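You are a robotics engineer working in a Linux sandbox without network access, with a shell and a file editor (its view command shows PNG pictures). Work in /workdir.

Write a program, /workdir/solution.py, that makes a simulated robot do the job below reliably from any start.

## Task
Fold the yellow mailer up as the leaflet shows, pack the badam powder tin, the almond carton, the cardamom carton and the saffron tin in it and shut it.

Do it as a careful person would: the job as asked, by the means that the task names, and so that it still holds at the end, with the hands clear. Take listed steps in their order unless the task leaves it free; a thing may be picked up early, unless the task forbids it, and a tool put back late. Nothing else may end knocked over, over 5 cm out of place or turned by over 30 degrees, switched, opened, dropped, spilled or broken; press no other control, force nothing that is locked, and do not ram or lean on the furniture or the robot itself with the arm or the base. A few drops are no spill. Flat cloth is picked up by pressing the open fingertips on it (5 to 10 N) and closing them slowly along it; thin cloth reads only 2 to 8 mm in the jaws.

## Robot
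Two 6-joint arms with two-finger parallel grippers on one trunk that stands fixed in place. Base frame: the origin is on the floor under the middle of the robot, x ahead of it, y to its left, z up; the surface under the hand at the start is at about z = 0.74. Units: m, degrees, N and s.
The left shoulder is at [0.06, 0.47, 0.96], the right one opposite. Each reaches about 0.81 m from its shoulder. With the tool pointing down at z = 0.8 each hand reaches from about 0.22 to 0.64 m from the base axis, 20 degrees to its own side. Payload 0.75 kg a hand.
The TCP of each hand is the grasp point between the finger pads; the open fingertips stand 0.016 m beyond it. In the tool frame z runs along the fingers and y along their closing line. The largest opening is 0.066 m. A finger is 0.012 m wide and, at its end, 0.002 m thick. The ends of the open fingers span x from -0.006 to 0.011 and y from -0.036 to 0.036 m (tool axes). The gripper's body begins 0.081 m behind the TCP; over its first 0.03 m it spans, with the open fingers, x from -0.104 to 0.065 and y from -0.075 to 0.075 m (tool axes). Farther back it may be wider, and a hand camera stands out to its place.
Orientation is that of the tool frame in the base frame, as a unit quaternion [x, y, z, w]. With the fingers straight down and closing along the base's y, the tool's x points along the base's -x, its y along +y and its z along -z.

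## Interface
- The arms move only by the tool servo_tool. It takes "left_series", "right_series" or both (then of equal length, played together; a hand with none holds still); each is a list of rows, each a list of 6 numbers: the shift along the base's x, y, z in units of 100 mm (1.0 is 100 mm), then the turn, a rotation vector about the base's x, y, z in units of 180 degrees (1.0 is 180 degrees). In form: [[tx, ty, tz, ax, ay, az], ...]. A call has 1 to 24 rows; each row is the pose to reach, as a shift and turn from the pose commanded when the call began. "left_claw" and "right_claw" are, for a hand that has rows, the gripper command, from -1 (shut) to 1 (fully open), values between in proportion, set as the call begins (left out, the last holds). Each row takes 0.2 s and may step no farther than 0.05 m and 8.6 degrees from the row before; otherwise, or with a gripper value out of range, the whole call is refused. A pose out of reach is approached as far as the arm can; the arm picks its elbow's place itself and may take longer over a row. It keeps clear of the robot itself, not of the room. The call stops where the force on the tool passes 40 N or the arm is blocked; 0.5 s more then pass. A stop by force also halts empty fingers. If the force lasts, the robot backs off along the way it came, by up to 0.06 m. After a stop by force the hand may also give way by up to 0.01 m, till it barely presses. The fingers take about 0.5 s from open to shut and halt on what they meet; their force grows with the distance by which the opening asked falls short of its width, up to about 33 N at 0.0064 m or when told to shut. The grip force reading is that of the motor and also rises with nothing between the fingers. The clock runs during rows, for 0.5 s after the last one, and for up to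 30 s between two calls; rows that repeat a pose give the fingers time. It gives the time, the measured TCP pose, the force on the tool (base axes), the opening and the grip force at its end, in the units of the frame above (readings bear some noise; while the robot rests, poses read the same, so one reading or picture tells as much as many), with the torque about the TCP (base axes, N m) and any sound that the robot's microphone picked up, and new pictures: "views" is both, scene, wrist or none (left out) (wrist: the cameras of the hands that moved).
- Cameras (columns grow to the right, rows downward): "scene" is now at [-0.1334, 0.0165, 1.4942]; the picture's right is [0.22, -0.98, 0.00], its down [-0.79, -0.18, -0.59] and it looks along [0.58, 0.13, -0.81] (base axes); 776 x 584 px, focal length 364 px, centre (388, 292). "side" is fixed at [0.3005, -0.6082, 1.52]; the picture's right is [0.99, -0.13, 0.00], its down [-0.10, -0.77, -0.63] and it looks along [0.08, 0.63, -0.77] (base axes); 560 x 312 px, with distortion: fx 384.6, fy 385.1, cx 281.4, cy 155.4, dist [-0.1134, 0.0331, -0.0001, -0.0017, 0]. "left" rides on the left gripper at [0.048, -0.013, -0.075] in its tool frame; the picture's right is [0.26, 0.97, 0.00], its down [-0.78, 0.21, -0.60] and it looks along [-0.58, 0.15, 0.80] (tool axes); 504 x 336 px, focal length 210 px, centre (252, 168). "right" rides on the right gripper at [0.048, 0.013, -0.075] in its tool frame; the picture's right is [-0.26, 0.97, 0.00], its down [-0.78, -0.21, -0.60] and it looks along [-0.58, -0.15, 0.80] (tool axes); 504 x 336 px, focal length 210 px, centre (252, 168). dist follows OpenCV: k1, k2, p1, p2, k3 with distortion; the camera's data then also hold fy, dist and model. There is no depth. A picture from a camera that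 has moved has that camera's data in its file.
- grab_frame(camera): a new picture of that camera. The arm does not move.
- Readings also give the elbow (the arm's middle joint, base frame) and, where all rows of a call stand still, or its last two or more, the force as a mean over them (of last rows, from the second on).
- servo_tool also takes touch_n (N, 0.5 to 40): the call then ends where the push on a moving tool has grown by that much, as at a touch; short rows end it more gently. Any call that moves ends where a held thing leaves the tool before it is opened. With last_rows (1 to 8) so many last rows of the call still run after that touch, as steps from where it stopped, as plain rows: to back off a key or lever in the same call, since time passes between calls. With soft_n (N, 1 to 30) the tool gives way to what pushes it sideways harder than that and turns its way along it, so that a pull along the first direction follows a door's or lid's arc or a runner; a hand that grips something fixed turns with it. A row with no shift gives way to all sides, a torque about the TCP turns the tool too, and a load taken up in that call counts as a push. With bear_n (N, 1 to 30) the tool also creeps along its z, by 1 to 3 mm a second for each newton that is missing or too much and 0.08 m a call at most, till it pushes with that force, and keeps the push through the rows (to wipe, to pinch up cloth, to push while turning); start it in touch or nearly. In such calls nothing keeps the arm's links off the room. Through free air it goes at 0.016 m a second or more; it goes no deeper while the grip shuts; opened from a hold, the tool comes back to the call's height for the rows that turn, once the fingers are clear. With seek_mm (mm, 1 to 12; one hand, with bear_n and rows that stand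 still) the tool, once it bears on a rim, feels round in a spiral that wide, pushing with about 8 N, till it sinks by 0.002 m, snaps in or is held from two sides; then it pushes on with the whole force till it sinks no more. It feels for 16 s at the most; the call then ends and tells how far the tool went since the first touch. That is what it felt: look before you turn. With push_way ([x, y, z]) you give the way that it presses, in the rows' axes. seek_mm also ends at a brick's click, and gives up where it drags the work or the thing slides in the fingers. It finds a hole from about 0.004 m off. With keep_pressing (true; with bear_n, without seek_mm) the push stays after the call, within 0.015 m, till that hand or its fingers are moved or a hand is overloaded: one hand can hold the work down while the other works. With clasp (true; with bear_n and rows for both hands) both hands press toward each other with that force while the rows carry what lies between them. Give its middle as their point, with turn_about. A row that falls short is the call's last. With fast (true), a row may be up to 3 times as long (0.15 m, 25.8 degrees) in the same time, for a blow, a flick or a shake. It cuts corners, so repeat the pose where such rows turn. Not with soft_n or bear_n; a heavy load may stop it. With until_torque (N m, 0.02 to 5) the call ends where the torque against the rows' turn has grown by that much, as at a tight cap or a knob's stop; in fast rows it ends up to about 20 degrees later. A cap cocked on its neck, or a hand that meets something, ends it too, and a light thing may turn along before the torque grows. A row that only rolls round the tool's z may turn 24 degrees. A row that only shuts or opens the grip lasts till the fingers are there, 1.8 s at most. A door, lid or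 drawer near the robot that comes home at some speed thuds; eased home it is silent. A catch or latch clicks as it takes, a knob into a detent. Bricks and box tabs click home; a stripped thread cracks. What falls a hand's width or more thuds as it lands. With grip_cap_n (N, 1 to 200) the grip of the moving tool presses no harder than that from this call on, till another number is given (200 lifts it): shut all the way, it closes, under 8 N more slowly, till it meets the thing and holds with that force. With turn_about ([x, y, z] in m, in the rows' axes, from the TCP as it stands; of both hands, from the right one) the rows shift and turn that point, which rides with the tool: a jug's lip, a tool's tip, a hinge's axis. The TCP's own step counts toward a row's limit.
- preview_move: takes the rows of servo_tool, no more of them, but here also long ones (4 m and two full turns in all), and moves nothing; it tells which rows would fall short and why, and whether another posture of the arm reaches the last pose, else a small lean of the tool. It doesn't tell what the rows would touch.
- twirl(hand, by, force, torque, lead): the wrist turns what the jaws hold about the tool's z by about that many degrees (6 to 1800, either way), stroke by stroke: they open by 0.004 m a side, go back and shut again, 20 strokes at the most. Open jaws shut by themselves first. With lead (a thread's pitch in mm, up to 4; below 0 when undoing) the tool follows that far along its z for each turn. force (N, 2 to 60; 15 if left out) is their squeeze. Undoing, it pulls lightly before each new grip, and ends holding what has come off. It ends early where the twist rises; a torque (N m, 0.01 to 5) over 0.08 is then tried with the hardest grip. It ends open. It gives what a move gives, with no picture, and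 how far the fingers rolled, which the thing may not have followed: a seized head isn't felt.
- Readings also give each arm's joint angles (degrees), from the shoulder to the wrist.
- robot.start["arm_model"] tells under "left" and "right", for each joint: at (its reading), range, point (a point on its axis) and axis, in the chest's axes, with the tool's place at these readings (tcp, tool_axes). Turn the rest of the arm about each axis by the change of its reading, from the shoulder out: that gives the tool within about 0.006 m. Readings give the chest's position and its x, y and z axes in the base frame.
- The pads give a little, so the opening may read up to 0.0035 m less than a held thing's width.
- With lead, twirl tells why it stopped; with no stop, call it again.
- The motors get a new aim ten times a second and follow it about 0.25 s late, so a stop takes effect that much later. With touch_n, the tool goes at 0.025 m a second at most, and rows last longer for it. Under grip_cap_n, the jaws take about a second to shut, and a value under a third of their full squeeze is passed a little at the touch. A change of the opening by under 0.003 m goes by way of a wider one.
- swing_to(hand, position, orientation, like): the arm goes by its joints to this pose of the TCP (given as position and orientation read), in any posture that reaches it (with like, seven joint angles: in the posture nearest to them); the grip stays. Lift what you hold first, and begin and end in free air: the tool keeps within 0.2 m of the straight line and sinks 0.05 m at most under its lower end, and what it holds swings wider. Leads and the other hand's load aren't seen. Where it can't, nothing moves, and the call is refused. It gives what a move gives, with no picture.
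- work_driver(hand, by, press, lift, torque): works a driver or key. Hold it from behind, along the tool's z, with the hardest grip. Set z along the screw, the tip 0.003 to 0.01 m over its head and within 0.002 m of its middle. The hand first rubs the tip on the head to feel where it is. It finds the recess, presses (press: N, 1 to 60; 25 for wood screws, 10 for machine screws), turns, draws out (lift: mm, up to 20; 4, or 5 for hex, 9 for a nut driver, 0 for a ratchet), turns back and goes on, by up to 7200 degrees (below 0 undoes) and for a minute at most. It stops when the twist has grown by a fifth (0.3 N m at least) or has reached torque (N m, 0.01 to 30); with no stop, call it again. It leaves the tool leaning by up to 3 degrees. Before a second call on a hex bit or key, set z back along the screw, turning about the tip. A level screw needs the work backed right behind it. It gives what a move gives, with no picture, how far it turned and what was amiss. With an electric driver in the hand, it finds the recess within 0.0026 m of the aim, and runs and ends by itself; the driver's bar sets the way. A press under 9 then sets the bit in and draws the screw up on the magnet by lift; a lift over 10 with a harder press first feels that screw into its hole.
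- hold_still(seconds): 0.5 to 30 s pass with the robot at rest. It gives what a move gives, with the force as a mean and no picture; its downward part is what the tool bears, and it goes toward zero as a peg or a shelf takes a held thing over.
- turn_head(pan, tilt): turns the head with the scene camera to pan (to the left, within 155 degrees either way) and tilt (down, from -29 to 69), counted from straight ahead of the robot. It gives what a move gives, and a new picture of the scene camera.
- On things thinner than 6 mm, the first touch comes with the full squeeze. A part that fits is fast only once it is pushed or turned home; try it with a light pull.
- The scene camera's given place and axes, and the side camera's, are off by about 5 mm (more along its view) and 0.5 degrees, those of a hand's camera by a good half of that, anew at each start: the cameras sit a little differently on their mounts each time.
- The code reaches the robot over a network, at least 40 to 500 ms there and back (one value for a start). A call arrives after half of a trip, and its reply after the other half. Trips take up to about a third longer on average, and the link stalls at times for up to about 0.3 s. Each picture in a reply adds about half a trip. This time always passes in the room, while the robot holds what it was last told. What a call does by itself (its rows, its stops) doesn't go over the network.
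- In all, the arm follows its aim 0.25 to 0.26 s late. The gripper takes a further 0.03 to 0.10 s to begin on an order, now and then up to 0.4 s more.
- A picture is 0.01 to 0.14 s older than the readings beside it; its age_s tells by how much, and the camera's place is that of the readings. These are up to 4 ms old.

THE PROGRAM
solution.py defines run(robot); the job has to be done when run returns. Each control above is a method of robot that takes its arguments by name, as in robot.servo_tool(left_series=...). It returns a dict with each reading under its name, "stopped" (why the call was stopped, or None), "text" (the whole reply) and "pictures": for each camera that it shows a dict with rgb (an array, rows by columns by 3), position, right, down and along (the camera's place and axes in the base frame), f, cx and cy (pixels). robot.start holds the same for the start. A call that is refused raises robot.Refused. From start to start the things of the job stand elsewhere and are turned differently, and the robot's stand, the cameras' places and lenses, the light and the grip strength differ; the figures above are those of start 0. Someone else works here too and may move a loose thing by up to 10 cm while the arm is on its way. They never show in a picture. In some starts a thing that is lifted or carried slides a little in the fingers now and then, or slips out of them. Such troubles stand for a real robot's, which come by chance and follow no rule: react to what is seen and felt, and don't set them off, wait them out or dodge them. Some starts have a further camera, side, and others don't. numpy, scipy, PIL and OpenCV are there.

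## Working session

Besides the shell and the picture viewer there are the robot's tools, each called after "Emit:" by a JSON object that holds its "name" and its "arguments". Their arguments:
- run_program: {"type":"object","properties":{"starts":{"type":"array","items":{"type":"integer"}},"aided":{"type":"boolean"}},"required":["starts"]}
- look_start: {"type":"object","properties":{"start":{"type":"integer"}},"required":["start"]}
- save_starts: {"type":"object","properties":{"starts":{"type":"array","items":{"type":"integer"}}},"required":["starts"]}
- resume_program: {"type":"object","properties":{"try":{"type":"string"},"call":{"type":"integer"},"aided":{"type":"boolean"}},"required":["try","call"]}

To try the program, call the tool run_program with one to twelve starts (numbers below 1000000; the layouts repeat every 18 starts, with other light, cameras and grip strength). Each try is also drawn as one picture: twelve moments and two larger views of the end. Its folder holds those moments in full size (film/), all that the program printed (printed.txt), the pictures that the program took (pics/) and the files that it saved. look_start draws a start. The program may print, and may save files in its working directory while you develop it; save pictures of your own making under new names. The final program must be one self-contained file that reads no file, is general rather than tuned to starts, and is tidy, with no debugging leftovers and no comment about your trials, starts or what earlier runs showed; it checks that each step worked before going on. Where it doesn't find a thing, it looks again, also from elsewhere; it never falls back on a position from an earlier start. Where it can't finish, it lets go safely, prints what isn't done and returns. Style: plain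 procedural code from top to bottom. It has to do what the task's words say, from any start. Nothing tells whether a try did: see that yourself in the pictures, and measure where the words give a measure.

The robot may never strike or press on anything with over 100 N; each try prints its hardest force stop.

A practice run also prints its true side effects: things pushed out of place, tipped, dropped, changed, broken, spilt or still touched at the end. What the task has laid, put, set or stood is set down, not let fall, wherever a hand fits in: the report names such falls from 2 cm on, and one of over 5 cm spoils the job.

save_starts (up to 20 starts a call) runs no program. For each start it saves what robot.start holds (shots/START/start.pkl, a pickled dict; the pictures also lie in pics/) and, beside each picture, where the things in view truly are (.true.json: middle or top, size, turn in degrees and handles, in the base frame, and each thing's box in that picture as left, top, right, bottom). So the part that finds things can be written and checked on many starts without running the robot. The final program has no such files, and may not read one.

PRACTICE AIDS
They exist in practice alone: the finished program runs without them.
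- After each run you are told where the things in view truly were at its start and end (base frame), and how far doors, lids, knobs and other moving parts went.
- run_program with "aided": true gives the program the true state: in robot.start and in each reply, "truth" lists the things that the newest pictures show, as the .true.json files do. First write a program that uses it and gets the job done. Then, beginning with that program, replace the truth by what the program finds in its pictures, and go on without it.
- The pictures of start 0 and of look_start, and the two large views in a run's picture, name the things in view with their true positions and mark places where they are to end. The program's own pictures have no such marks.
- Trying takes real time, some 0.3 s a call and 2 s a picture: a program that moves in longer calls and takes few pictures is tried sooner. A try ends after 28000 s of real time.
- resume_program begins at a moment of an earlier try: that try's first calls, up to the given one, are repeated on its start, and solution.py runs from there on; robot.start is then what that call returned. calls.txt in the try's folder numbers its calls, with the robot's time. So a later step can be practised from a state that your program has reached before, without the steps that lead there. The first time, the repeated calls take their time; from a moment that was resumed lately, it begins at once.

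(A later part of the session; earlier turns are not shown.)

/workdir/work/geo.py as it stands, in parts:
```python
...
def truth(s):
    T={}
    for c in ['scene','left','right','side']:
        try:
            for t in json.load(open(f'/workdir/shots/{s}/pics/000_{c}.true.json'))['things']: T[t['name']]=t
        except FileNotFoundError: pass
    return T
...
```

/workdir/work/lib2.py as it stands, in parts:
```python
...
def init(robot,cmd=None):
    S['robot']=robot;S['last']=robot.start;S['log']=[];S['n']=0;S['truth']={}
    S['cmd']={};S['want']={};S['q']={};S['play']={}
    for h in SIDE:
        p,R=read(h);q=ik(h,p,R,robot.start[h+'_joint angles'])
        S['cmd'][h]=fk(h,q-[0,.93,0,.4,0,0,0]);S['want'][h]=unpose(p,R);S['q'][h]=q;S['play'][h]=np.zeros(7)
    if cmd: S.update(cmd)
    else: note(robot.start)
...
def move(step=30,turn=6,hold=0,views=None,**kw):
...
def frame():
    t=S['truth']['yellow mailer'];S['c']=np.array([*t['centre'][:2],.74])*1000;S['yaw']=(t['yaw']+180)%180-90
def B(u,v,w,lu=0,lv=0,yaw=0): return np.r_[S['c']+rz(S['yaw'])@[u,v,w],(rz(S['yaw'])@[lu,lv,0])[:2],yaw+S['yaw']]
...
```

```bash
cd /workdir; echo ------; cat work/lib2.py; echo -----; diff <(cat work/lib2.py) solution.py; ls runs work
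```

```text
------
import numpy as np, cv2, pickle, json, time
from scipy.spatial.transform import Rotation as Rot
np.set_printoptions(precision=1,suppress=True,linewidth=200)
S={}
DOWN=np.diag([-1.,1,-1]);SIDE={'left':1,'right':-1};TIP=.016
def rx(a):
    c,s=np.cos(np.radians(a)),np.sin(np.radians(a));return np.array([[1,0,0],[0,c,-s],[0,s,c]])
def ry(a):
    c,s=np.cos(np.radians(a)),np.sin(np.radians(a));return np.array([[c,0,s],[0,1,0],[-s,0,c]])
def rz(a):
    c,s=np.cos(np.radians(a)),np.sin(np.radians(a));return np.array([[c,-s,0],[s,c,0],[0,0,1]])
UP=np.hypot(.0596,.3);UA=np.arctan2(.0596,.3)
def ik(h,p,R,near=None):
    s=SIDE[h];w=np.array(p)-.1998*R[:,2]-[.06,.47*s,.96]
    az=np.arctan2(w[1],w[0]);r=np.hypot(w[0],w[1]);d=np.hypot(r,w[2])
    if d>UP+.299: return None
    a=np.arccos((UP**2+d*d-.09)/(2*UP*d));b=np.arccos((.09+d*d-UP**2)/(.6*d));e=np.arctan2(w[2],r)
    q2=np.pi/2-(e+a)-UA;pitch=b-e
    M=(rz(np.degrees(az))@ry(np.degrees(pitch))).T@R@ry(90).T
    x1,y,x2=Rot.from_matrix(M).as_euler('XYX')
    q=np.degrees([-s*az,q2,0,np.pi/2+pitch-q2,-s*x1,y,-s*x2])
    if near is not None and abs(q[4]-near[4])>90:
        q[4]-=180*np.sign(q[4]);q[6]-=180*np.sign(q[6]);q[5]*=-1
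    return q
def fk(h,q,full=False):
    s=SIDE[h];p0=np.array([.06,.47*s,.96])
    R0=rz(-s*q[0]);R1=R0@ry(q[1]);p1=p0+R1@[.0596,0,.3]
    R2=R1@ry(q[3]-90);p2=p1+R2@[.3,0,0];R3=R2@rx(-s*q[4]);R4=R3@ry(q[5]);R=R4@rx(-s*q[6])@ry(90)
    p=p2+.1998*R[:,2]
    if not full: return p,R
    return p,R,np.array([p0,p0,p0,p1,p2,p2,p2]),np.array([[0,0,-s],R0[:,1],[0,0,0],R1[:,1],-s*R2[:,0],R3[:,1],-s*R4[:,0]])
def sagfric(h,q):
    p,R,P,A=fk(h,q,1)
    G=A@np.cross([(P[3]-P[1])/.3,(P[4]-P[3])/.3,R[:,2]],[0,0,-1.]).T
    sag=(G*[[0,0,0],[.98,.9,.1],[0,0,0],[0,.42,.1],[0,0,.5],[0,0,.3],[0,0,0]]).sum(1)
    return sag,np.array([.11,.47+G[1]@[.55,.27,.22],0,.43,.1,.18,.14])

def orient(x): return Rot.from_rotvec(np.radians([x[4],-x[3],0])).as_matrix()@rz(x[5])@DOWN
def pose(x):
    R=orient(x);return x[:3]/1000-TIP*R[:,2],R
def unpose(p,R,yaw=0):
    z=R[:,2];t=np.degrees(np.arccos(np.clip(-z[2],-1,1)));l=z[:2]/max(np.hypot(*z[:2]),1e-9)*t
    M=Rot.from_rotvec(np.radians([l[1],-l[0],0])).as_matrix().T@R@DOWN
    a=np.degrees(np.arctan2(M[1,0],M[0,0]))
    return np.r_[(p+TIP*z)*1000,l,(a-yaw+180)%360-180+yaw]
def init(robot,cmd=None):
    S['robot']=robot;S['last']=robot.start;S['log']=[];S['n']=0;S['truth']={}
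    S['cmd']={};S['want']={};S['q']={};S['play']={}
    for h in SIDE:
        p,R=read(h);q=ik(h,p,R,robot.start[h+'_joint angles'])
        S['cmd'][h]=fk(h,q-[0,.93,0,.4,0,0,0]);S['want'][h]=unpose(p,R);S['q'][h]=q;S['play'][h]=np.zeros(7)
    if cmd: S.update(cmd)
    else: note(robot.start)
def note(r):
    for t in r.get('truth') or []: S['truth'][t['name'].replace('yellow mailer ','')]=dict(t,clock=r.get('clock'))
def read(h):
    r=S['last'];return np.array(r[h+'_position']),Rot.from_quat(r[h+'_orientation']).as_matrix()
def tip(h): return unpose(*read(h),S['want'][h][5])
def logged(r):
    if 'clock' in r: S['last']=r
    S['n']+=1;note(r)
    for k in r:
        if not k.startswith(('left_','right_','chest','head','clock','stopped','text','pictures','truth','arm_model','stops so')) and 'joints allow' not in k: print(S['n'],k,r[k])
    S['log'].append(dict(state=pickle.loads(pickle.dumps({k:S[k] for k in('cmd','want','q','play','n')})),r={k:v for k,v in r.items() if k!='arm_model'}))
    if any('reach' in k for k in r): raise RuntimeError('short')
def move(step=30,turn=6,hold=0,views=None,**kw):
    T={h:kw.pop(h) for h in SIDE if h in kw}
    T={h:np.vstack([S['want'][h],w]) for h,w in T.items()}
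    rows={h:[] for h in T}
    for i in range(1,max(map(len,T.values()))):
        seg={h:(w[min(i-1,len(w)-1)],w[min(i,len(w)-1)]) for h,w in T.items()}
        n=int(np.ceil(max(max(np.linalg.norm((b-a)[:3])/step,np.linalg.norm((b-a)[3:])/turn,.5) for a,b in seg.values())))
        for h,(a,b) in seg.items():
            for x in np.linspace(a,b,n+1)[1:]:
                q=ik(h,*pose(x),S['q'][h])
                if q is None or abs(q[4])>173 or abs(q[6])>173 or q[5]>125 or q[1]>70: raise RuntimeError(f'unreachable {h} {x} {q}')
                S['play'][h]=np.clip(S['play'][h]+(q-S['q'][h])/.15,-1,1);S['q'][h]=q
                sag,f=sagfric(h,q);rows[h].append(fk(h,q-sag+.9*f*S['play'][h]))
    for h in T: S['want'][h]=T[h][-1];rows[h]+=rows[h][-1:]*hold
    n=len(rows[h]);m=int(np.ceil(n/np.ceil(n/24)))
    for j in range(0,n,m):
        a=dict(kw)
        for h in T:
            p0,R0=S['cmd'][h];part=rows[h][j:j+m]
            a[h+'_series']=[np.r_[(p-p0)*10,Rot.from_matrix(R@R0.T).as_rotvec()/np.pi].tolist() for p,R in part];S['cmd'][h]=part[-1]
        if views and j+m>=n:a['views']=views
        r=S['last']=S['robot'].servo_tool(**a)
        if r['stopped']:
            if 'touch_n' not in kw: print(S['n']+1,'STOPPED',r['stopped'][:95])
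            for h in T:
                S['cmd'][h]=read(h);S['q'][h]=ik(h,*read(h),S['q'][h]);S['want'][h]=tip(h)
        logged(r)
        if r['stopped']: break
    return r
def save(): pickle.dump(S['log'],open('log.pkl','wb'))
def frame():
    t=S['truth']['yellow mailer'];S['c']=np.array([*t['centre'][:2],.74])*1000;S['yaw']=(t['yaw']+180)%180-90
def B(u,v,w,lu=0,lv=0,yaw=0): return np.r_[S['c']+rz(S['yaw'])@[u,v,w],(rz(S['yaw'])@[lu,lv,0])[:2],yaw+S['yaw']]
def inbox(p): return (p[:3]-S['c'])@rz(S['yaw'])
def show(h,tag=''):
    r=S['last'];print(S['n'],tag,h[0],'want',inbox(S['want'][h]),'read',inbox(tip(h)),'F',r[h+'_wrist_force'],'w',r[h+'_gripper_width'])
def angles(tag=''):
    T=S['truth'];t=T['yellow mailer']
    print(' ',S['n'],tag,'box',*[round(v*1000) for v in t['centre']],round(t['yaw']+90),t['tilt'],' '.join(''.join(w[0] for w in n.split())+':%.0f'%t['now']+('?' if t['clock']!=S['last']['clock'] else '') for n,t in sorted(T.items()) if abs(t.get('now',0))>1.9))
def ang(n): return S['truth'][n]['now']
def resync(h):
    q=ik(h,*read(h),S['q'][h]);sag,f=sagfric(h,q);old=S['cmd'][h][0]
    S['cmd'][h]=(fk(h,q-sag+.9*f*S['play'][h])[0],S['cmd'][h][1]);d=(S['cmd'][h][0]-old)*1000
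    S['want'][h]=S['want'][h]+np.r_[d,0,0,0];S['q'][h]=ik(h,*pose(S['want'][h]),q)
    S['log'][-1]['state']=pickle.loads(pickle.dumps({k:S[k] for k in('cmd','want','q','play','n')}))
    return d
def bear(h,n,**k): return move(**{h:S['want'][h]},bear_n=n,hold=2,push_way=[0,0,-1],**k)
def rel(h,*D,**k): return move(**{h:[S['want'][h]+np.r_[rz(S['yaw'])@np.array(d),0,0,0] for d in D]},**k)
def lift(h,d=30): rel(h,(0,0,d),step=15);resync(h)
def wait(t): logged(S['robot'].hold_still(seconds=t))
def look(c='scene'): logged(S['robot'].grab_frame(camera=c))
def restore(robot,run,n):
    import glob
    L=pickle.load(open(glob.glob(f'/workdir/runs/{run}*/log.pkl')[0],'rb'));init(robot,[l for l in L if l['state']['n']==n][0]['state'])
    for l in L:
        if l['state']['n']<=n: note(l['r']);S['log'].append(dict(state=l['state'],r={k:v for k,v in l['r'].items() if k!='pictures'}))
def run(robot):
    try: main(robot)
    except RuntimeError as e: print('ERR',e)
    finally: save()
-----
125a126,150
> def main(robot):
>     init(robot);frame();E='right front ear'
>     move(left=[B(-20,90,100,15,-30,-60),B(-20,90,10,15,-30,-60)],right=B(-60,-200,100,0,20,0),left_claw=-1,right_claw=1,views='both')
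>     bear('left',12,keep_pressing=True);frame();U=-90
>     tilt=12;A=(0,tilt,0);t=np.radians(tilt);V=-166-11+33*np.cos(t);Z=33*np.sin(t)
>     move(right=[B(U,V,Z+30,*A),B(U,V,Z+10,*A)],right_claw=1,grip_cap_n=200)
>     rel('right',(0,0,-25),step=2,touch_n=6,views='wrist')
>     rel('right',(0,0,-1),step=.3,hold=4,right_claw=-1,grip_cap_n=3);show('right');angles()
>     for d in ((0,0,15),(0,3,15),(0,8,12),(0,8,8)):
>         rel('right',d,step=5);show('right');angles()
>     rel('right',(0,-15,30),right_claw=1,grip_cap_n=200);angles();print(resync('right'))
>     rel('right',(0,0,10),right_claw=-1)
>     A=(0,25,0);z=3
>     def P(a,r,off): 
>         a=np.radians(a);return B(U,-107-r*np.cos(a)-off*np.sin(a),1.5+z+r*np.sin(a)-off*np.cos(a),*A)
>     for end,w in((90,0),(90,0),(90,10),(120,0),(150,0),(165,0),(178,0),(178,5)):
>         frame();a0=ang(E)
>         move(right=[P(a0+20,85,0),P(a0-12,80,0),P(a0-12,57,2)]+[P(a,57-7*min(1,a/90),4) for a in np.linspace(a0,end,10)]);a=ang(E)
>         if w: wait(w)
>         b=ang(E);rel('right',(0,0,70 if end>130 else 35));c=ang(E);wait(3);print('end',end,a,b,'->',c,ang(E))
>     for end in (60,30,10):
>         frame();a0=ang(E)
>         move(right=[P(a0+20,85,0),P(a0+20,50,0)]+[P(a,50,-4) for a in np.linspace(a0,end,6)]);a=ang(E)
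>         rel('right',(0,30,70));c=ang(E);wait(3);print('back',end,a,'->',c,ang(E))
>     wait(30);angles()
runs:
002_start1
003_start1
004_start1
005_start1
006_start6
007_start1
008_start1
009_start1
010_start1
011_start1
012_start1
013_start1
014_start1
015_start1

work:
a.png
b.png
blank.png
fit1.py
fit2.py
fit3.py
geo.py
kin.py
lib0.py
lib1.py
lib2.py
mont.py
sheet.py
sheet0.png
sheet1.png
t.py
```

View /workdir/start0/pics/000_scene.png

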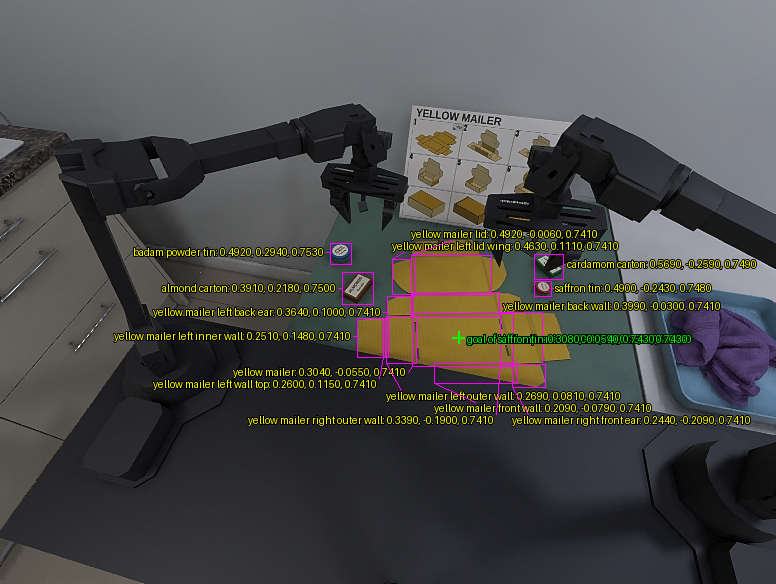

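View /workdir/work/sheet0.png

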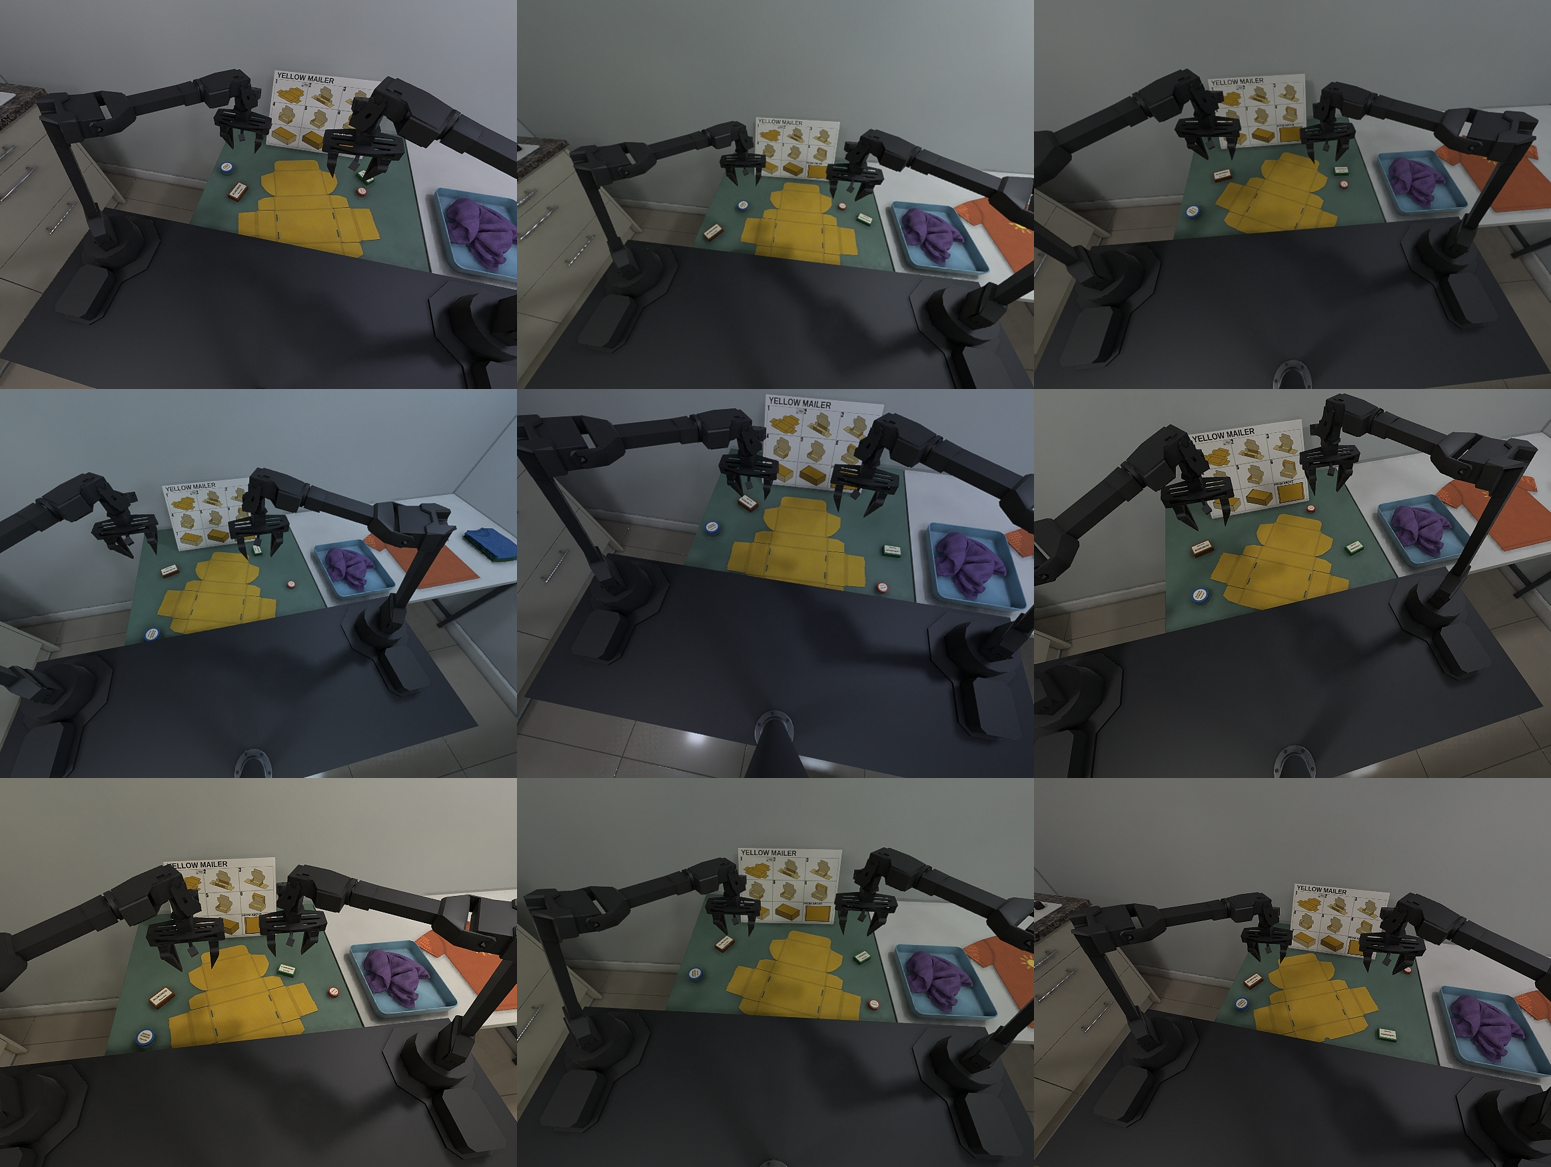

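View /workdir/work/blank.png

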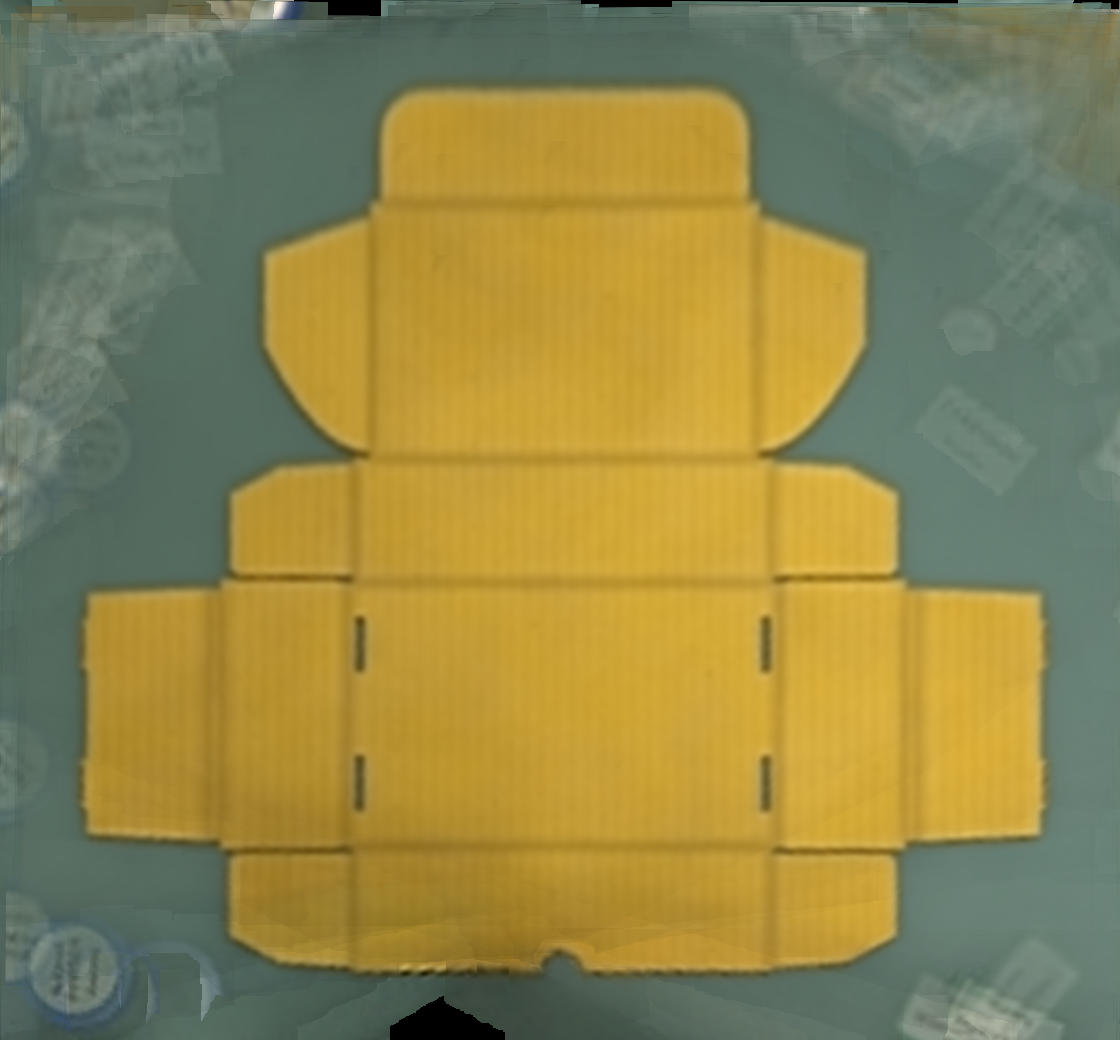

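```bash
cd /workdir; cat shots/0/pics/*scene.true.json | head -c 6000; ls shots/0/pics runs/015_start1 runs/015_start1/*/
```

```text
{"time_s": 0.0, "things": [{"name": "yellow mailer", "centre": [0.304, -0.055, 0.741], "size": [0.216, 0.133, 0.003], "yaw": -75.0, "tilt": 0, "foot_top_z": [0.74, 0.743], "box": [412, 313, 513, 366]}, {"name": "badam powder tin", "centre": [0.492, 0.294, 0.753], "size": [0.056, 0.056, 0.026], "yaw": -32.0, "tilt": 0, "foot_top_z": [0.74, 0.766], "box": [330, 243, 351, 264]}, {"name": "yellow mailer inside", "top": [0.308, -0.054, 0.743], "size": [0.172, 0.106], "yaw": -75.0}, {"name": "almond carton", "centre": [0.391, 0.218, 0.75], "size": [0.075, 0.046, 0.02], "yaw": -17.0, "tilt": 0, "foot_top_z": [0.74, 0.76], "box": [342, 272, 373, 304]}, {"name": "cardamom carton", "centre": [0.569, -0.259, 0.749], "size": [0.062, 0.04, 0.018], "yaw": -138.0, "tilt": 0, "foot_top_z": [0.74, 0.758], "box": [534, 254, 563, 279]}, {"name": "saffron tin", "centre": [0.49, -0.243, 0.748], "size": [0.038, 0.038, 0.017], "yaw": 14.0, "tilt": 0, "foot_top_z": [0.74, 0.757], "box": [534, 281, 551, 296]}, {"name": "yellow mailer left back ear", "centre": [0.364, 0.1, 0.741], "handles": [[0.354, 0.123, 0.741]], "moves": "turns", "axis": [0.97, 0.25, 0.0], "pivot": [0.373, 0.072, 0.741], "now": 0.0, "shut_open": [90.0, 0.0], "box": [387, 296, 413, 316]}, {"name": "yellow mailer left lid wing", "centre": [0.463, 0.111, 0.741], "handles": [[0.472, 0.137, 0.741]], "moves": "turns", "axis": [0.97, 0.25, 0.0], "pivot": [0.466, 0.088, 0.741], "now": 0.0, "shut_open": [90.0, 0.0], "box": [392, 259, 415, 294]}, {"name": "yellow mailer left inner wall", "centre": [0.251, 0.148, 0.741], "handles": [[0.246, 0.17, 0.741]], "moves": "turns", "axis": [0.97, 0.25, 0.0], "pivot":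 [0.259, 0.118, 0.741], "now": 0.0, "shut_open": [90.0, 0.0], "box": [357, 318, 385, 357]}, {"name": "yellow mailer left wall top", "centre": [0.26, 0.115, 0.741], "moves": "turns", "axis": [0.97, 0.25, 0.0], "pivot": [0.261, 0.111, 0.741], "now": 0.0, "shut_open": [90.0, 0.0], "box": [383, 318, 388, 357]}, {"name": "yellow mailer left outer wall", "centre": [0.269, 0.081, 0.741], "moves": "turns", "axis": [0.97, 0.25, 0.0], "pivot": [0.277, 0.05, 0.741], "now": 0.0, "shut_open": [90.0, 0.0], "box": [386, 316, 416, 363]}, {"name": "yellow mailer back wall", "centre": [0.399, -0.03, 0.741], "moves": "turns", "axis": [0.25, -0.97, 0.0], "pivot": [0.368, -0.038, 0.741], "now": -0.0, "shut_open": [90.0, 0.0], "box": [411, 292, 499, 316]}, {"name": "yellow mailer front wall", "centre": [0.209, -0.079, 0.741], "moves": "turns", "axis": [-0.25, 0.97, 0.0], "pivot": [0.24, -0.071, 0.741], "now": 0.0, "shut_open": [90.0, 0.0], "box": [434, 363, 517, 383]}, {"name": "yellow mailer lid", "centre": [0.492, -0.006, 0.741], "moves": "turns", "axis": [0.25, -0.97, 0.0], "pivot": [0.429, -0.022, 0.741], "now": -0.0, "shut_open": [90.0, 0.0], "box": [411, 255, 491, 295]}, {"name": "yellow mailer right front ear", "centre": [0.244, -0.209, 0.741], "handles": [[0.254, -0.232, 0.741]], "moves": "turns", "axis": [-0.97, -0.25, 0.0], "pivot": [0.235, -0.181, 0.741], "now": -0.0, "shut_open": [90.0, 0.0], "box": [512, 364, 545, 387]}, {"name": "yellow mailer right outer wall", "centre": [0.339, -0.19, 0.741], "moves": "turns", "axis": [-0.97, -0.25, 0.0], "pivot": [0.331, -0.159, 0.741], "now": 0.0, "shut_open": [90.0, 0.0], "box": [500, 312, 542, 364]}]}runs/015_start1:
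calls.txt
film
film.png
log.pkl
pics
printed.txt
solution.py

runs/015_start1/film/:
00_0s.png
01_0s.png
02_4s.png
03_4s.png
04_4s.png
05_11s.png
06_11s.png
07_17s.png
08_17s.png
09_17s.png
10_21s.png
11_21s.png

runs/015_start1/pics/:
000_left.json
000_left.png
000_right.json
000_right.png
000_scene.json
000_scene.png
000_side.json
000_side.png
001_left.json
001_left.png
001_right.json
001_right.png
001_scene.json
001_scene.png
004_right.json
004_right.png

shots/0/pics:
000_left.json
000_left.png
000_left.true.json
000_right.json
000_right.png
000_right.true.json
000_scene.json
000_scene.png
000_scene.true.json
000_side.json
000_side.png
000_side.true.json
```

```bash
cd /workdir; cat work/geo.py; cat > work/t.py <<'E'
import sys;sys.path.insert(0,'work')
from geo import *
for s in range(18):
    T=truth(s);m=T['yellow mailer']
    print(s,[round(x*1000) for x in m['centre'][:2]],round(m['yaw']+90),*[(n[:3],[round(x*1000) for x in T[n]['centre'][:2]],round(T[n]['yaw'])) for n in ('badam powder tin','almond carton','cardamom carton','saffron tin') if n in T])
E
python3 work/t.py; for r in 009 010 011 012 013 014; do echo == $r; grep box runs/${r}_*/printed.txt | awk '{$1=$1};1' | tail -n 14 | cut -c1-110; done
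```

```text
import json,pickle,numpy as np,cv2
np.set_printoptions(precision=4,suppress=True,linewidth=200)
def proj(c,P):
    d=P-np.array(c['position']);z=d@np.array(c['along']);x=d@np.array(c['right'])/z;y=d@np.array(c['down'])/z
    if 'dist' in c:
        k1,k2,p1,p2,k3=c['dist'];r=x*x+y*y;g=1+k1*r+k2*r*r
        x,y=x*g+2*p1*x*y+p2*(r+2*x*x),y*g+p1*(r+2*y*y)+2*p2*x*y
    return np.stack([c['cx']+c['f']*x,c['cy']+c.get('fy',c['f'])*y],-1)
def truth(s):
    T={}
    for c in ['scene','left','right','side']:
        try:
            for t in json.load(open(f'/workdir/shots/{s}/pics/000_{c}.true.json'))['things']: T[t['name']]=t
        except FileNotFoundError: pass
    return T
if __name__=='__main__':
    P={}
    acc=0;wt=0;ref=None
    for s in [1]+list(range(18)):
        T=truth(s);m=T['yellow mailer'];c=np.array(m['centre']);a=np.radians(m['yaw']+90)
        R=np.array([[np.cos(a),-np.sin(a),0],[np.sin(a),np.cos(a),0],[0,0,1]])
        for n,t in T.items():
            if 'pivot' in t:P.setdefault(n,[]).append(np.r_[(t['pivot']-c)@R,(t['centre']-c)@R])
        st=pickle.load(open(f'shots/{s}/start.pkl','rb'))
        U,V=np.mgrid[0.35:-0.17:-0.0005,0.28:-0.28:-0.0005]
        W=np.stack([U,V,0*U+.002],-1)@R.T+c
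        for cam in('scene','side'):
            cc=st['pictures'][cam]
            if cam=='side' and cc['f']/np.linalg.norm(cc['position']-c)<330: continue
            px=proj(cc,W).astype(np.float32)-.5
            im=cv2.remap(cc['rgb'],px[...,0],px[...,1],cv2.INTER_CUBIC).astype(np.float32)
            y=(im[...,0]-im[...,2])/(im.sum(2)+1);ok=((im[...,1]-im[...,0]>6)&(im[...,1]>45)|(im[...,1]-im[...,2]>8)&(im[...,1]>50))
            ok=cv2.erode(cv2.morphologyEx(ok.astype(np.uint8),cv2.MORPH_CLOSE,np.ones((15,15))),np.ones((21,21)))
            y=np.clip((y+.1)/.4,0,1).astype(np.float32)
            if ref is None: ref=y;refok=ok
            else:
                M=np.eye(3,dtype=np.float32)
                sm=lambda x:cv2.resize(x,None,fx=.25,fy=.25,interpolation=cv2.INTER_AREA)
                _,M=cv2.findTransformECC(sm(ref),sm(y),M,cv2.MOTION_HOMOGRAPHY,(3,100,1e-6),sm(ok*cv2.erode(refok,np.ones((61,61)))),7)
                K=np.diag([4,4,1.]);M=K@M@np.linalg.inv(K)
                im=cv2.warpPerspective(im,M,y.shape[::-1],flags=cv2.WARP_INVERSE_MAP|1);ok=cv2.warpPerspective(ok,M,y.shape[::-1],flags=cv2.WARP_INVERSE_MAP)
            acc=acc+im*ok[...,None];wt=wt+ok.astype(float)
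    for n in sorted(P):print(n[14:],len(P[n]),(np.mean(P[n],0)*1000).round(1))
    A=(acc/np.maximum(wt,1)[...,None]*1.5).clip(0,255).astype(np.uint8)
    cv2.imwrite('work/blank.png',A[...,::-1])
0 [304, -55] 15 ('bad', [492, 294], -32) ('alm', [391, 218], -17) ('car', [569, -259], -138) ('saf', [490, -243], 14)
1 [330, -29] 0 ('bad', [447, 238], -17) ('alm', [295, 334], -36) ('car', [445, -321], 63) ('saf', [508, -227], -90)
2 [313, 24] -26 ('bad', [323, 341], 56) ('alm', [505, 246], -76) ('car', [485, -278], -93) ('saf', [407, -273], -165)
3 [315, 49] -18 ('bad', [235, 298], 162) ('alm', [549, 252], 108) ('car', [603, -176], -177) ('saf', [359, -282], 137)
4 [303, 10] 2 ('bad', [390, 343], -43) ('alm', [543, 243], 58) ('car', [411, -322], 91) ('saf', [254, -285], 116)
5 [323, -87] -30 ('bad', [318, 184], -34) ('alm', [527, 165], 106) ('car', [382, -393], 106) ('saf', [623, -295], 113)
6 [310, -21] 11 ('bad', [255, 283], -114) ('alm', [404, 254], -47) ('car', [474, -193], -117) ('saf', [357, -337], -53)
7 [313, -42] -14 ('bad', [368, 327], 16) ('alm', [535, 247], -34) ('car', [494, -319], -54) ('saf', [280, -326], 71)
8 [350, 30] 26 ('bad', [306, 319], -25) ('alm', [435, 316], -34) ('car', [294, -233], 90) ('saf', [635, -344], -105)
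9 [303, -85] 17 ('bad', [275, 242], 80) ('alm', [499, 194], 113) ('car', [509, -418], 3) ('saf', [336, -393], -109)
10 [301, -82] -7 ('bad', [623, 135], 163) ('alm', [458, 220], -21) ('car', [579, -295], 50) ('saf', [421, -409], 83)
11 [315, -56] 16 ('bad', [356, 249], -62) ('alm', [504, 233], 94) ('car', [509, -289], -153) ('saf', [370, -375], 129)
12 [319, 48] -9 ('bad', [330, 346], -143) ('alm', [553, 246], 149) ('car', [538, -277], 51) ('saf', [346, -323], -17)
13 [322, -11] 7 ('bad', [375, 282], 122) ('alm', [599, 227], 6) ('car', [347, -328], 124) ('saf', [517, -237], -144)
14 [339, 5] 26 ('bad', [575, 305], -108) ('alm', [371, 324], -172) ('car', [521, -273], 70) ('saf', [432, -308], -47)
15 [311, -6] 21 ('bad', [264, 335], 123) ('alm', [445, 293], -65) ('car', [252, -267], 162) ('saf', [508, -212], 41)
16 [331, 26] 22 ('bad', [350, 290], 107) ('alm', [537, 329], -40) ('car', [512, -318], -51) ('saf', [263, -301], 75)
17 [321, -3] -8 ('bad', [380, 342], 95) ('alm', [575, 343], 0) ('car', [383, -333], 102) ('saf', [276, -314], -88)
== 009
box [0.332, -0.032, 0.741] -90.0 0
box [0.332, -0.032, 0.741] -90.0 0
box [0.332, -0.032, 0.741] -90.0 0
box [0.332, -0.032, 0.741] -90.0 0
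box [0.332, -0.032, 0.741] -90.0 0
box [0.332, -0.033, 0.741] -90.0 0
box [0.332, -0.033, 0.741] -90.0 0
box [0.332, -0.033, 0.741] -90.0 0
box [0.332, -0.033, 0.741] -90.0 0
box [0.332, -0.033, 0.741] -90.0 0
box [0.332, -0.033, 0.741] -90.0 0
box [0.332, -0.033, 0.741] -90.0 0
box [0.332, -0.033, 0.741] -90.0 0
box [0.332, -0.033, 0.741] -90.0 0
== 010
box [0.331, -0.031, 0.741] -90.0 0
box [0.332, -0.032, 0.741] -90.0 0
box [0.332, -0.032, 0.741] -90.0 0
box [0.332, -0.031, 0.741] -90.0 0
box [0.332, -0.031, 0.741] -90.0 0 row:1
box [0.332, -0.031, 0.741] -90.0 0 rwt:4 riw:4
box [0.332, -0.031, 0.741] -90.0 0 rwt:8 riw:9
box [0.332, -0.031, 0.741] -90.0 0
box [0.332, -0.031, 0.741] -90.0 0
box [0.332, -0.031, 0.741] -90.0 0
box [0.332, -0.031, 0.741] -90.0 0
box [0.332, -0.031, 0.741] -90.0 0
box [0.332, -0.031, 0.741] -90.0 0
box [0.332, -0.031, 0.741] -90.0 0
== 011
box [0.335, -0.036, 0.741] -90.0 0 rwt:1 riw:1
box [0.335, -0.036, 0.741] -90.0 0 rwt:1 riw:1
box [0.335, -0.036, 0.741] -90.0 0 rwt:1 riw:1
box [0.335, -0.036, 0.741] -90.0 0 rwt:1 riw:1
box [0.335, -0.036, 0.741] -90.0 0 rwt:1 riw:1
box [0.336, -0.034, 0.741] -89.0 0 row:9 rwt:16 riw:68
box [0.336, -0.034, 0.741] -89.0 0 row:9 rwt:16 riw:69
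box [0.336, -0.034, 0.741] -89.0 0 rwt:3 riw:34
box [0.336, -0.034, 0.741] -89.0 0 rwt:3 riw:34
box [0.336, -0.035, 0.741] -89.0 0 rwt:2 riw:35
box [0.337, -0.035, 0.741] -89.0 0 row:13 rwt:14 riw:112
box [0.337, -0.035, 0.741] -89.0 0 row:12 rwt:14 riw:113
box [0.337, -0.035, 0.741] -89.0 0 row:3 rwt:4 riw:60
box [0.337, -0.035, 0.741] -89.0 0 row:3 rwt:4 riw:60
== 012
box [0.334, -0.034, 0.741] -90.0 0
box [0.334, -0.034, 0.741] -90.0 0
box [0.334, -0.034, 0.741] -90.0 0
box [0.334, -0.034, 0.741] -90.0 0
box [0.334, -0.034, 0.741] -90.0 0
box [0.334, -0.034, 0.741] -90.0 0
box [0.334, -0.035, 0.741] -90.0 0
box [0.334, -0.035, 0.741] -90.0 0
box [0.334, -0.035, 0.741] -90.0 0
box [0.334, -0.035, 0.741] -90.0 0
box [0.334, -0.035, 0.741] -90.0 0
box [0.334, -0.035, 0.741] -90.0 0
box [0.334, -0.036, 0.741] -90.0 0
box [0.335, -0.036, 0.741] -90.0 0
== 013
5 box 334 -34 741 0 0
6 box 334 -34 741 0 0
7 box 334 -34 741 0 0
10 box 334 -35 741 0 0
11 box 334 -35 741 0 0
12 box 334 -35 741 0 0
15 box 334 -35 741 0 0
16 box 334 -35 741 0 0
17 box 334 -35 741 0 0
== 014
5 box 333 -33 741 0 0
11 box 334 -33 741 0 0
17 box 334 -34 741 0 0
23 box 334 -34 741 0 0
29 box 334 -35 741 0 0
35 box 335 -35 741 0 0
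```

```bash
cd /workdir; cat work/lib2.py > solution.py; cat >> solution.py <<'E'
def main(robot):
    init(robot);frame()
    park=lambda h:np.array([330,330*SIDE[h],950,0,0,0.])
    move(left=park('left'),right=park('right'),left_claw=1,right_claw=1,views='both',step=45,turn=8)
    for h,s in SIDE.items():
        P=[(0,200,90,0,-15,0),(0,100,90,0,-40,0),(-60,100,90,0,0,0),(-60,0,90,0,0,0),(0,0,150,0,-20,0),(100,60,90,10,-30,0),(0,100,60,30,0,0),(0,100,60,-30,0,0),
           (0,150,90,0,0,-45),(0,200,90,0,0,-90),(60,100,90,0,-45,-90),(-60,100,90,0,0,-90),(150,100,90,-20,-20,-90),(-80,60,90,20,0,-90),(100,150,90,0,0,-135),(60,100,90,0,-20,-180),(60,100,90,0,20,-180),
           (0,100,90,0,0,0),(0,60,90,0,0,45),(0,0,90,0,0,90),(60,0,90,0,-30,90),(0,200,90,0,-15,0)]
        for u,v,w,lu,lv,yaw in P:
            try: move(**{h:B(u,v*s,w,lu,lv*s,yaw*s)},views='wrist',hold=1,step=40,turn=7)
            except RuntimeError as e: print(e)
        move(**{h:park(h)},step=40,turn=7)
    for c in (0,-1): move(left=park('left'),right=park('right'),left_claw=c,right_claw=c,views='wrist',hold=3)
E
```

```text
(no output)
```

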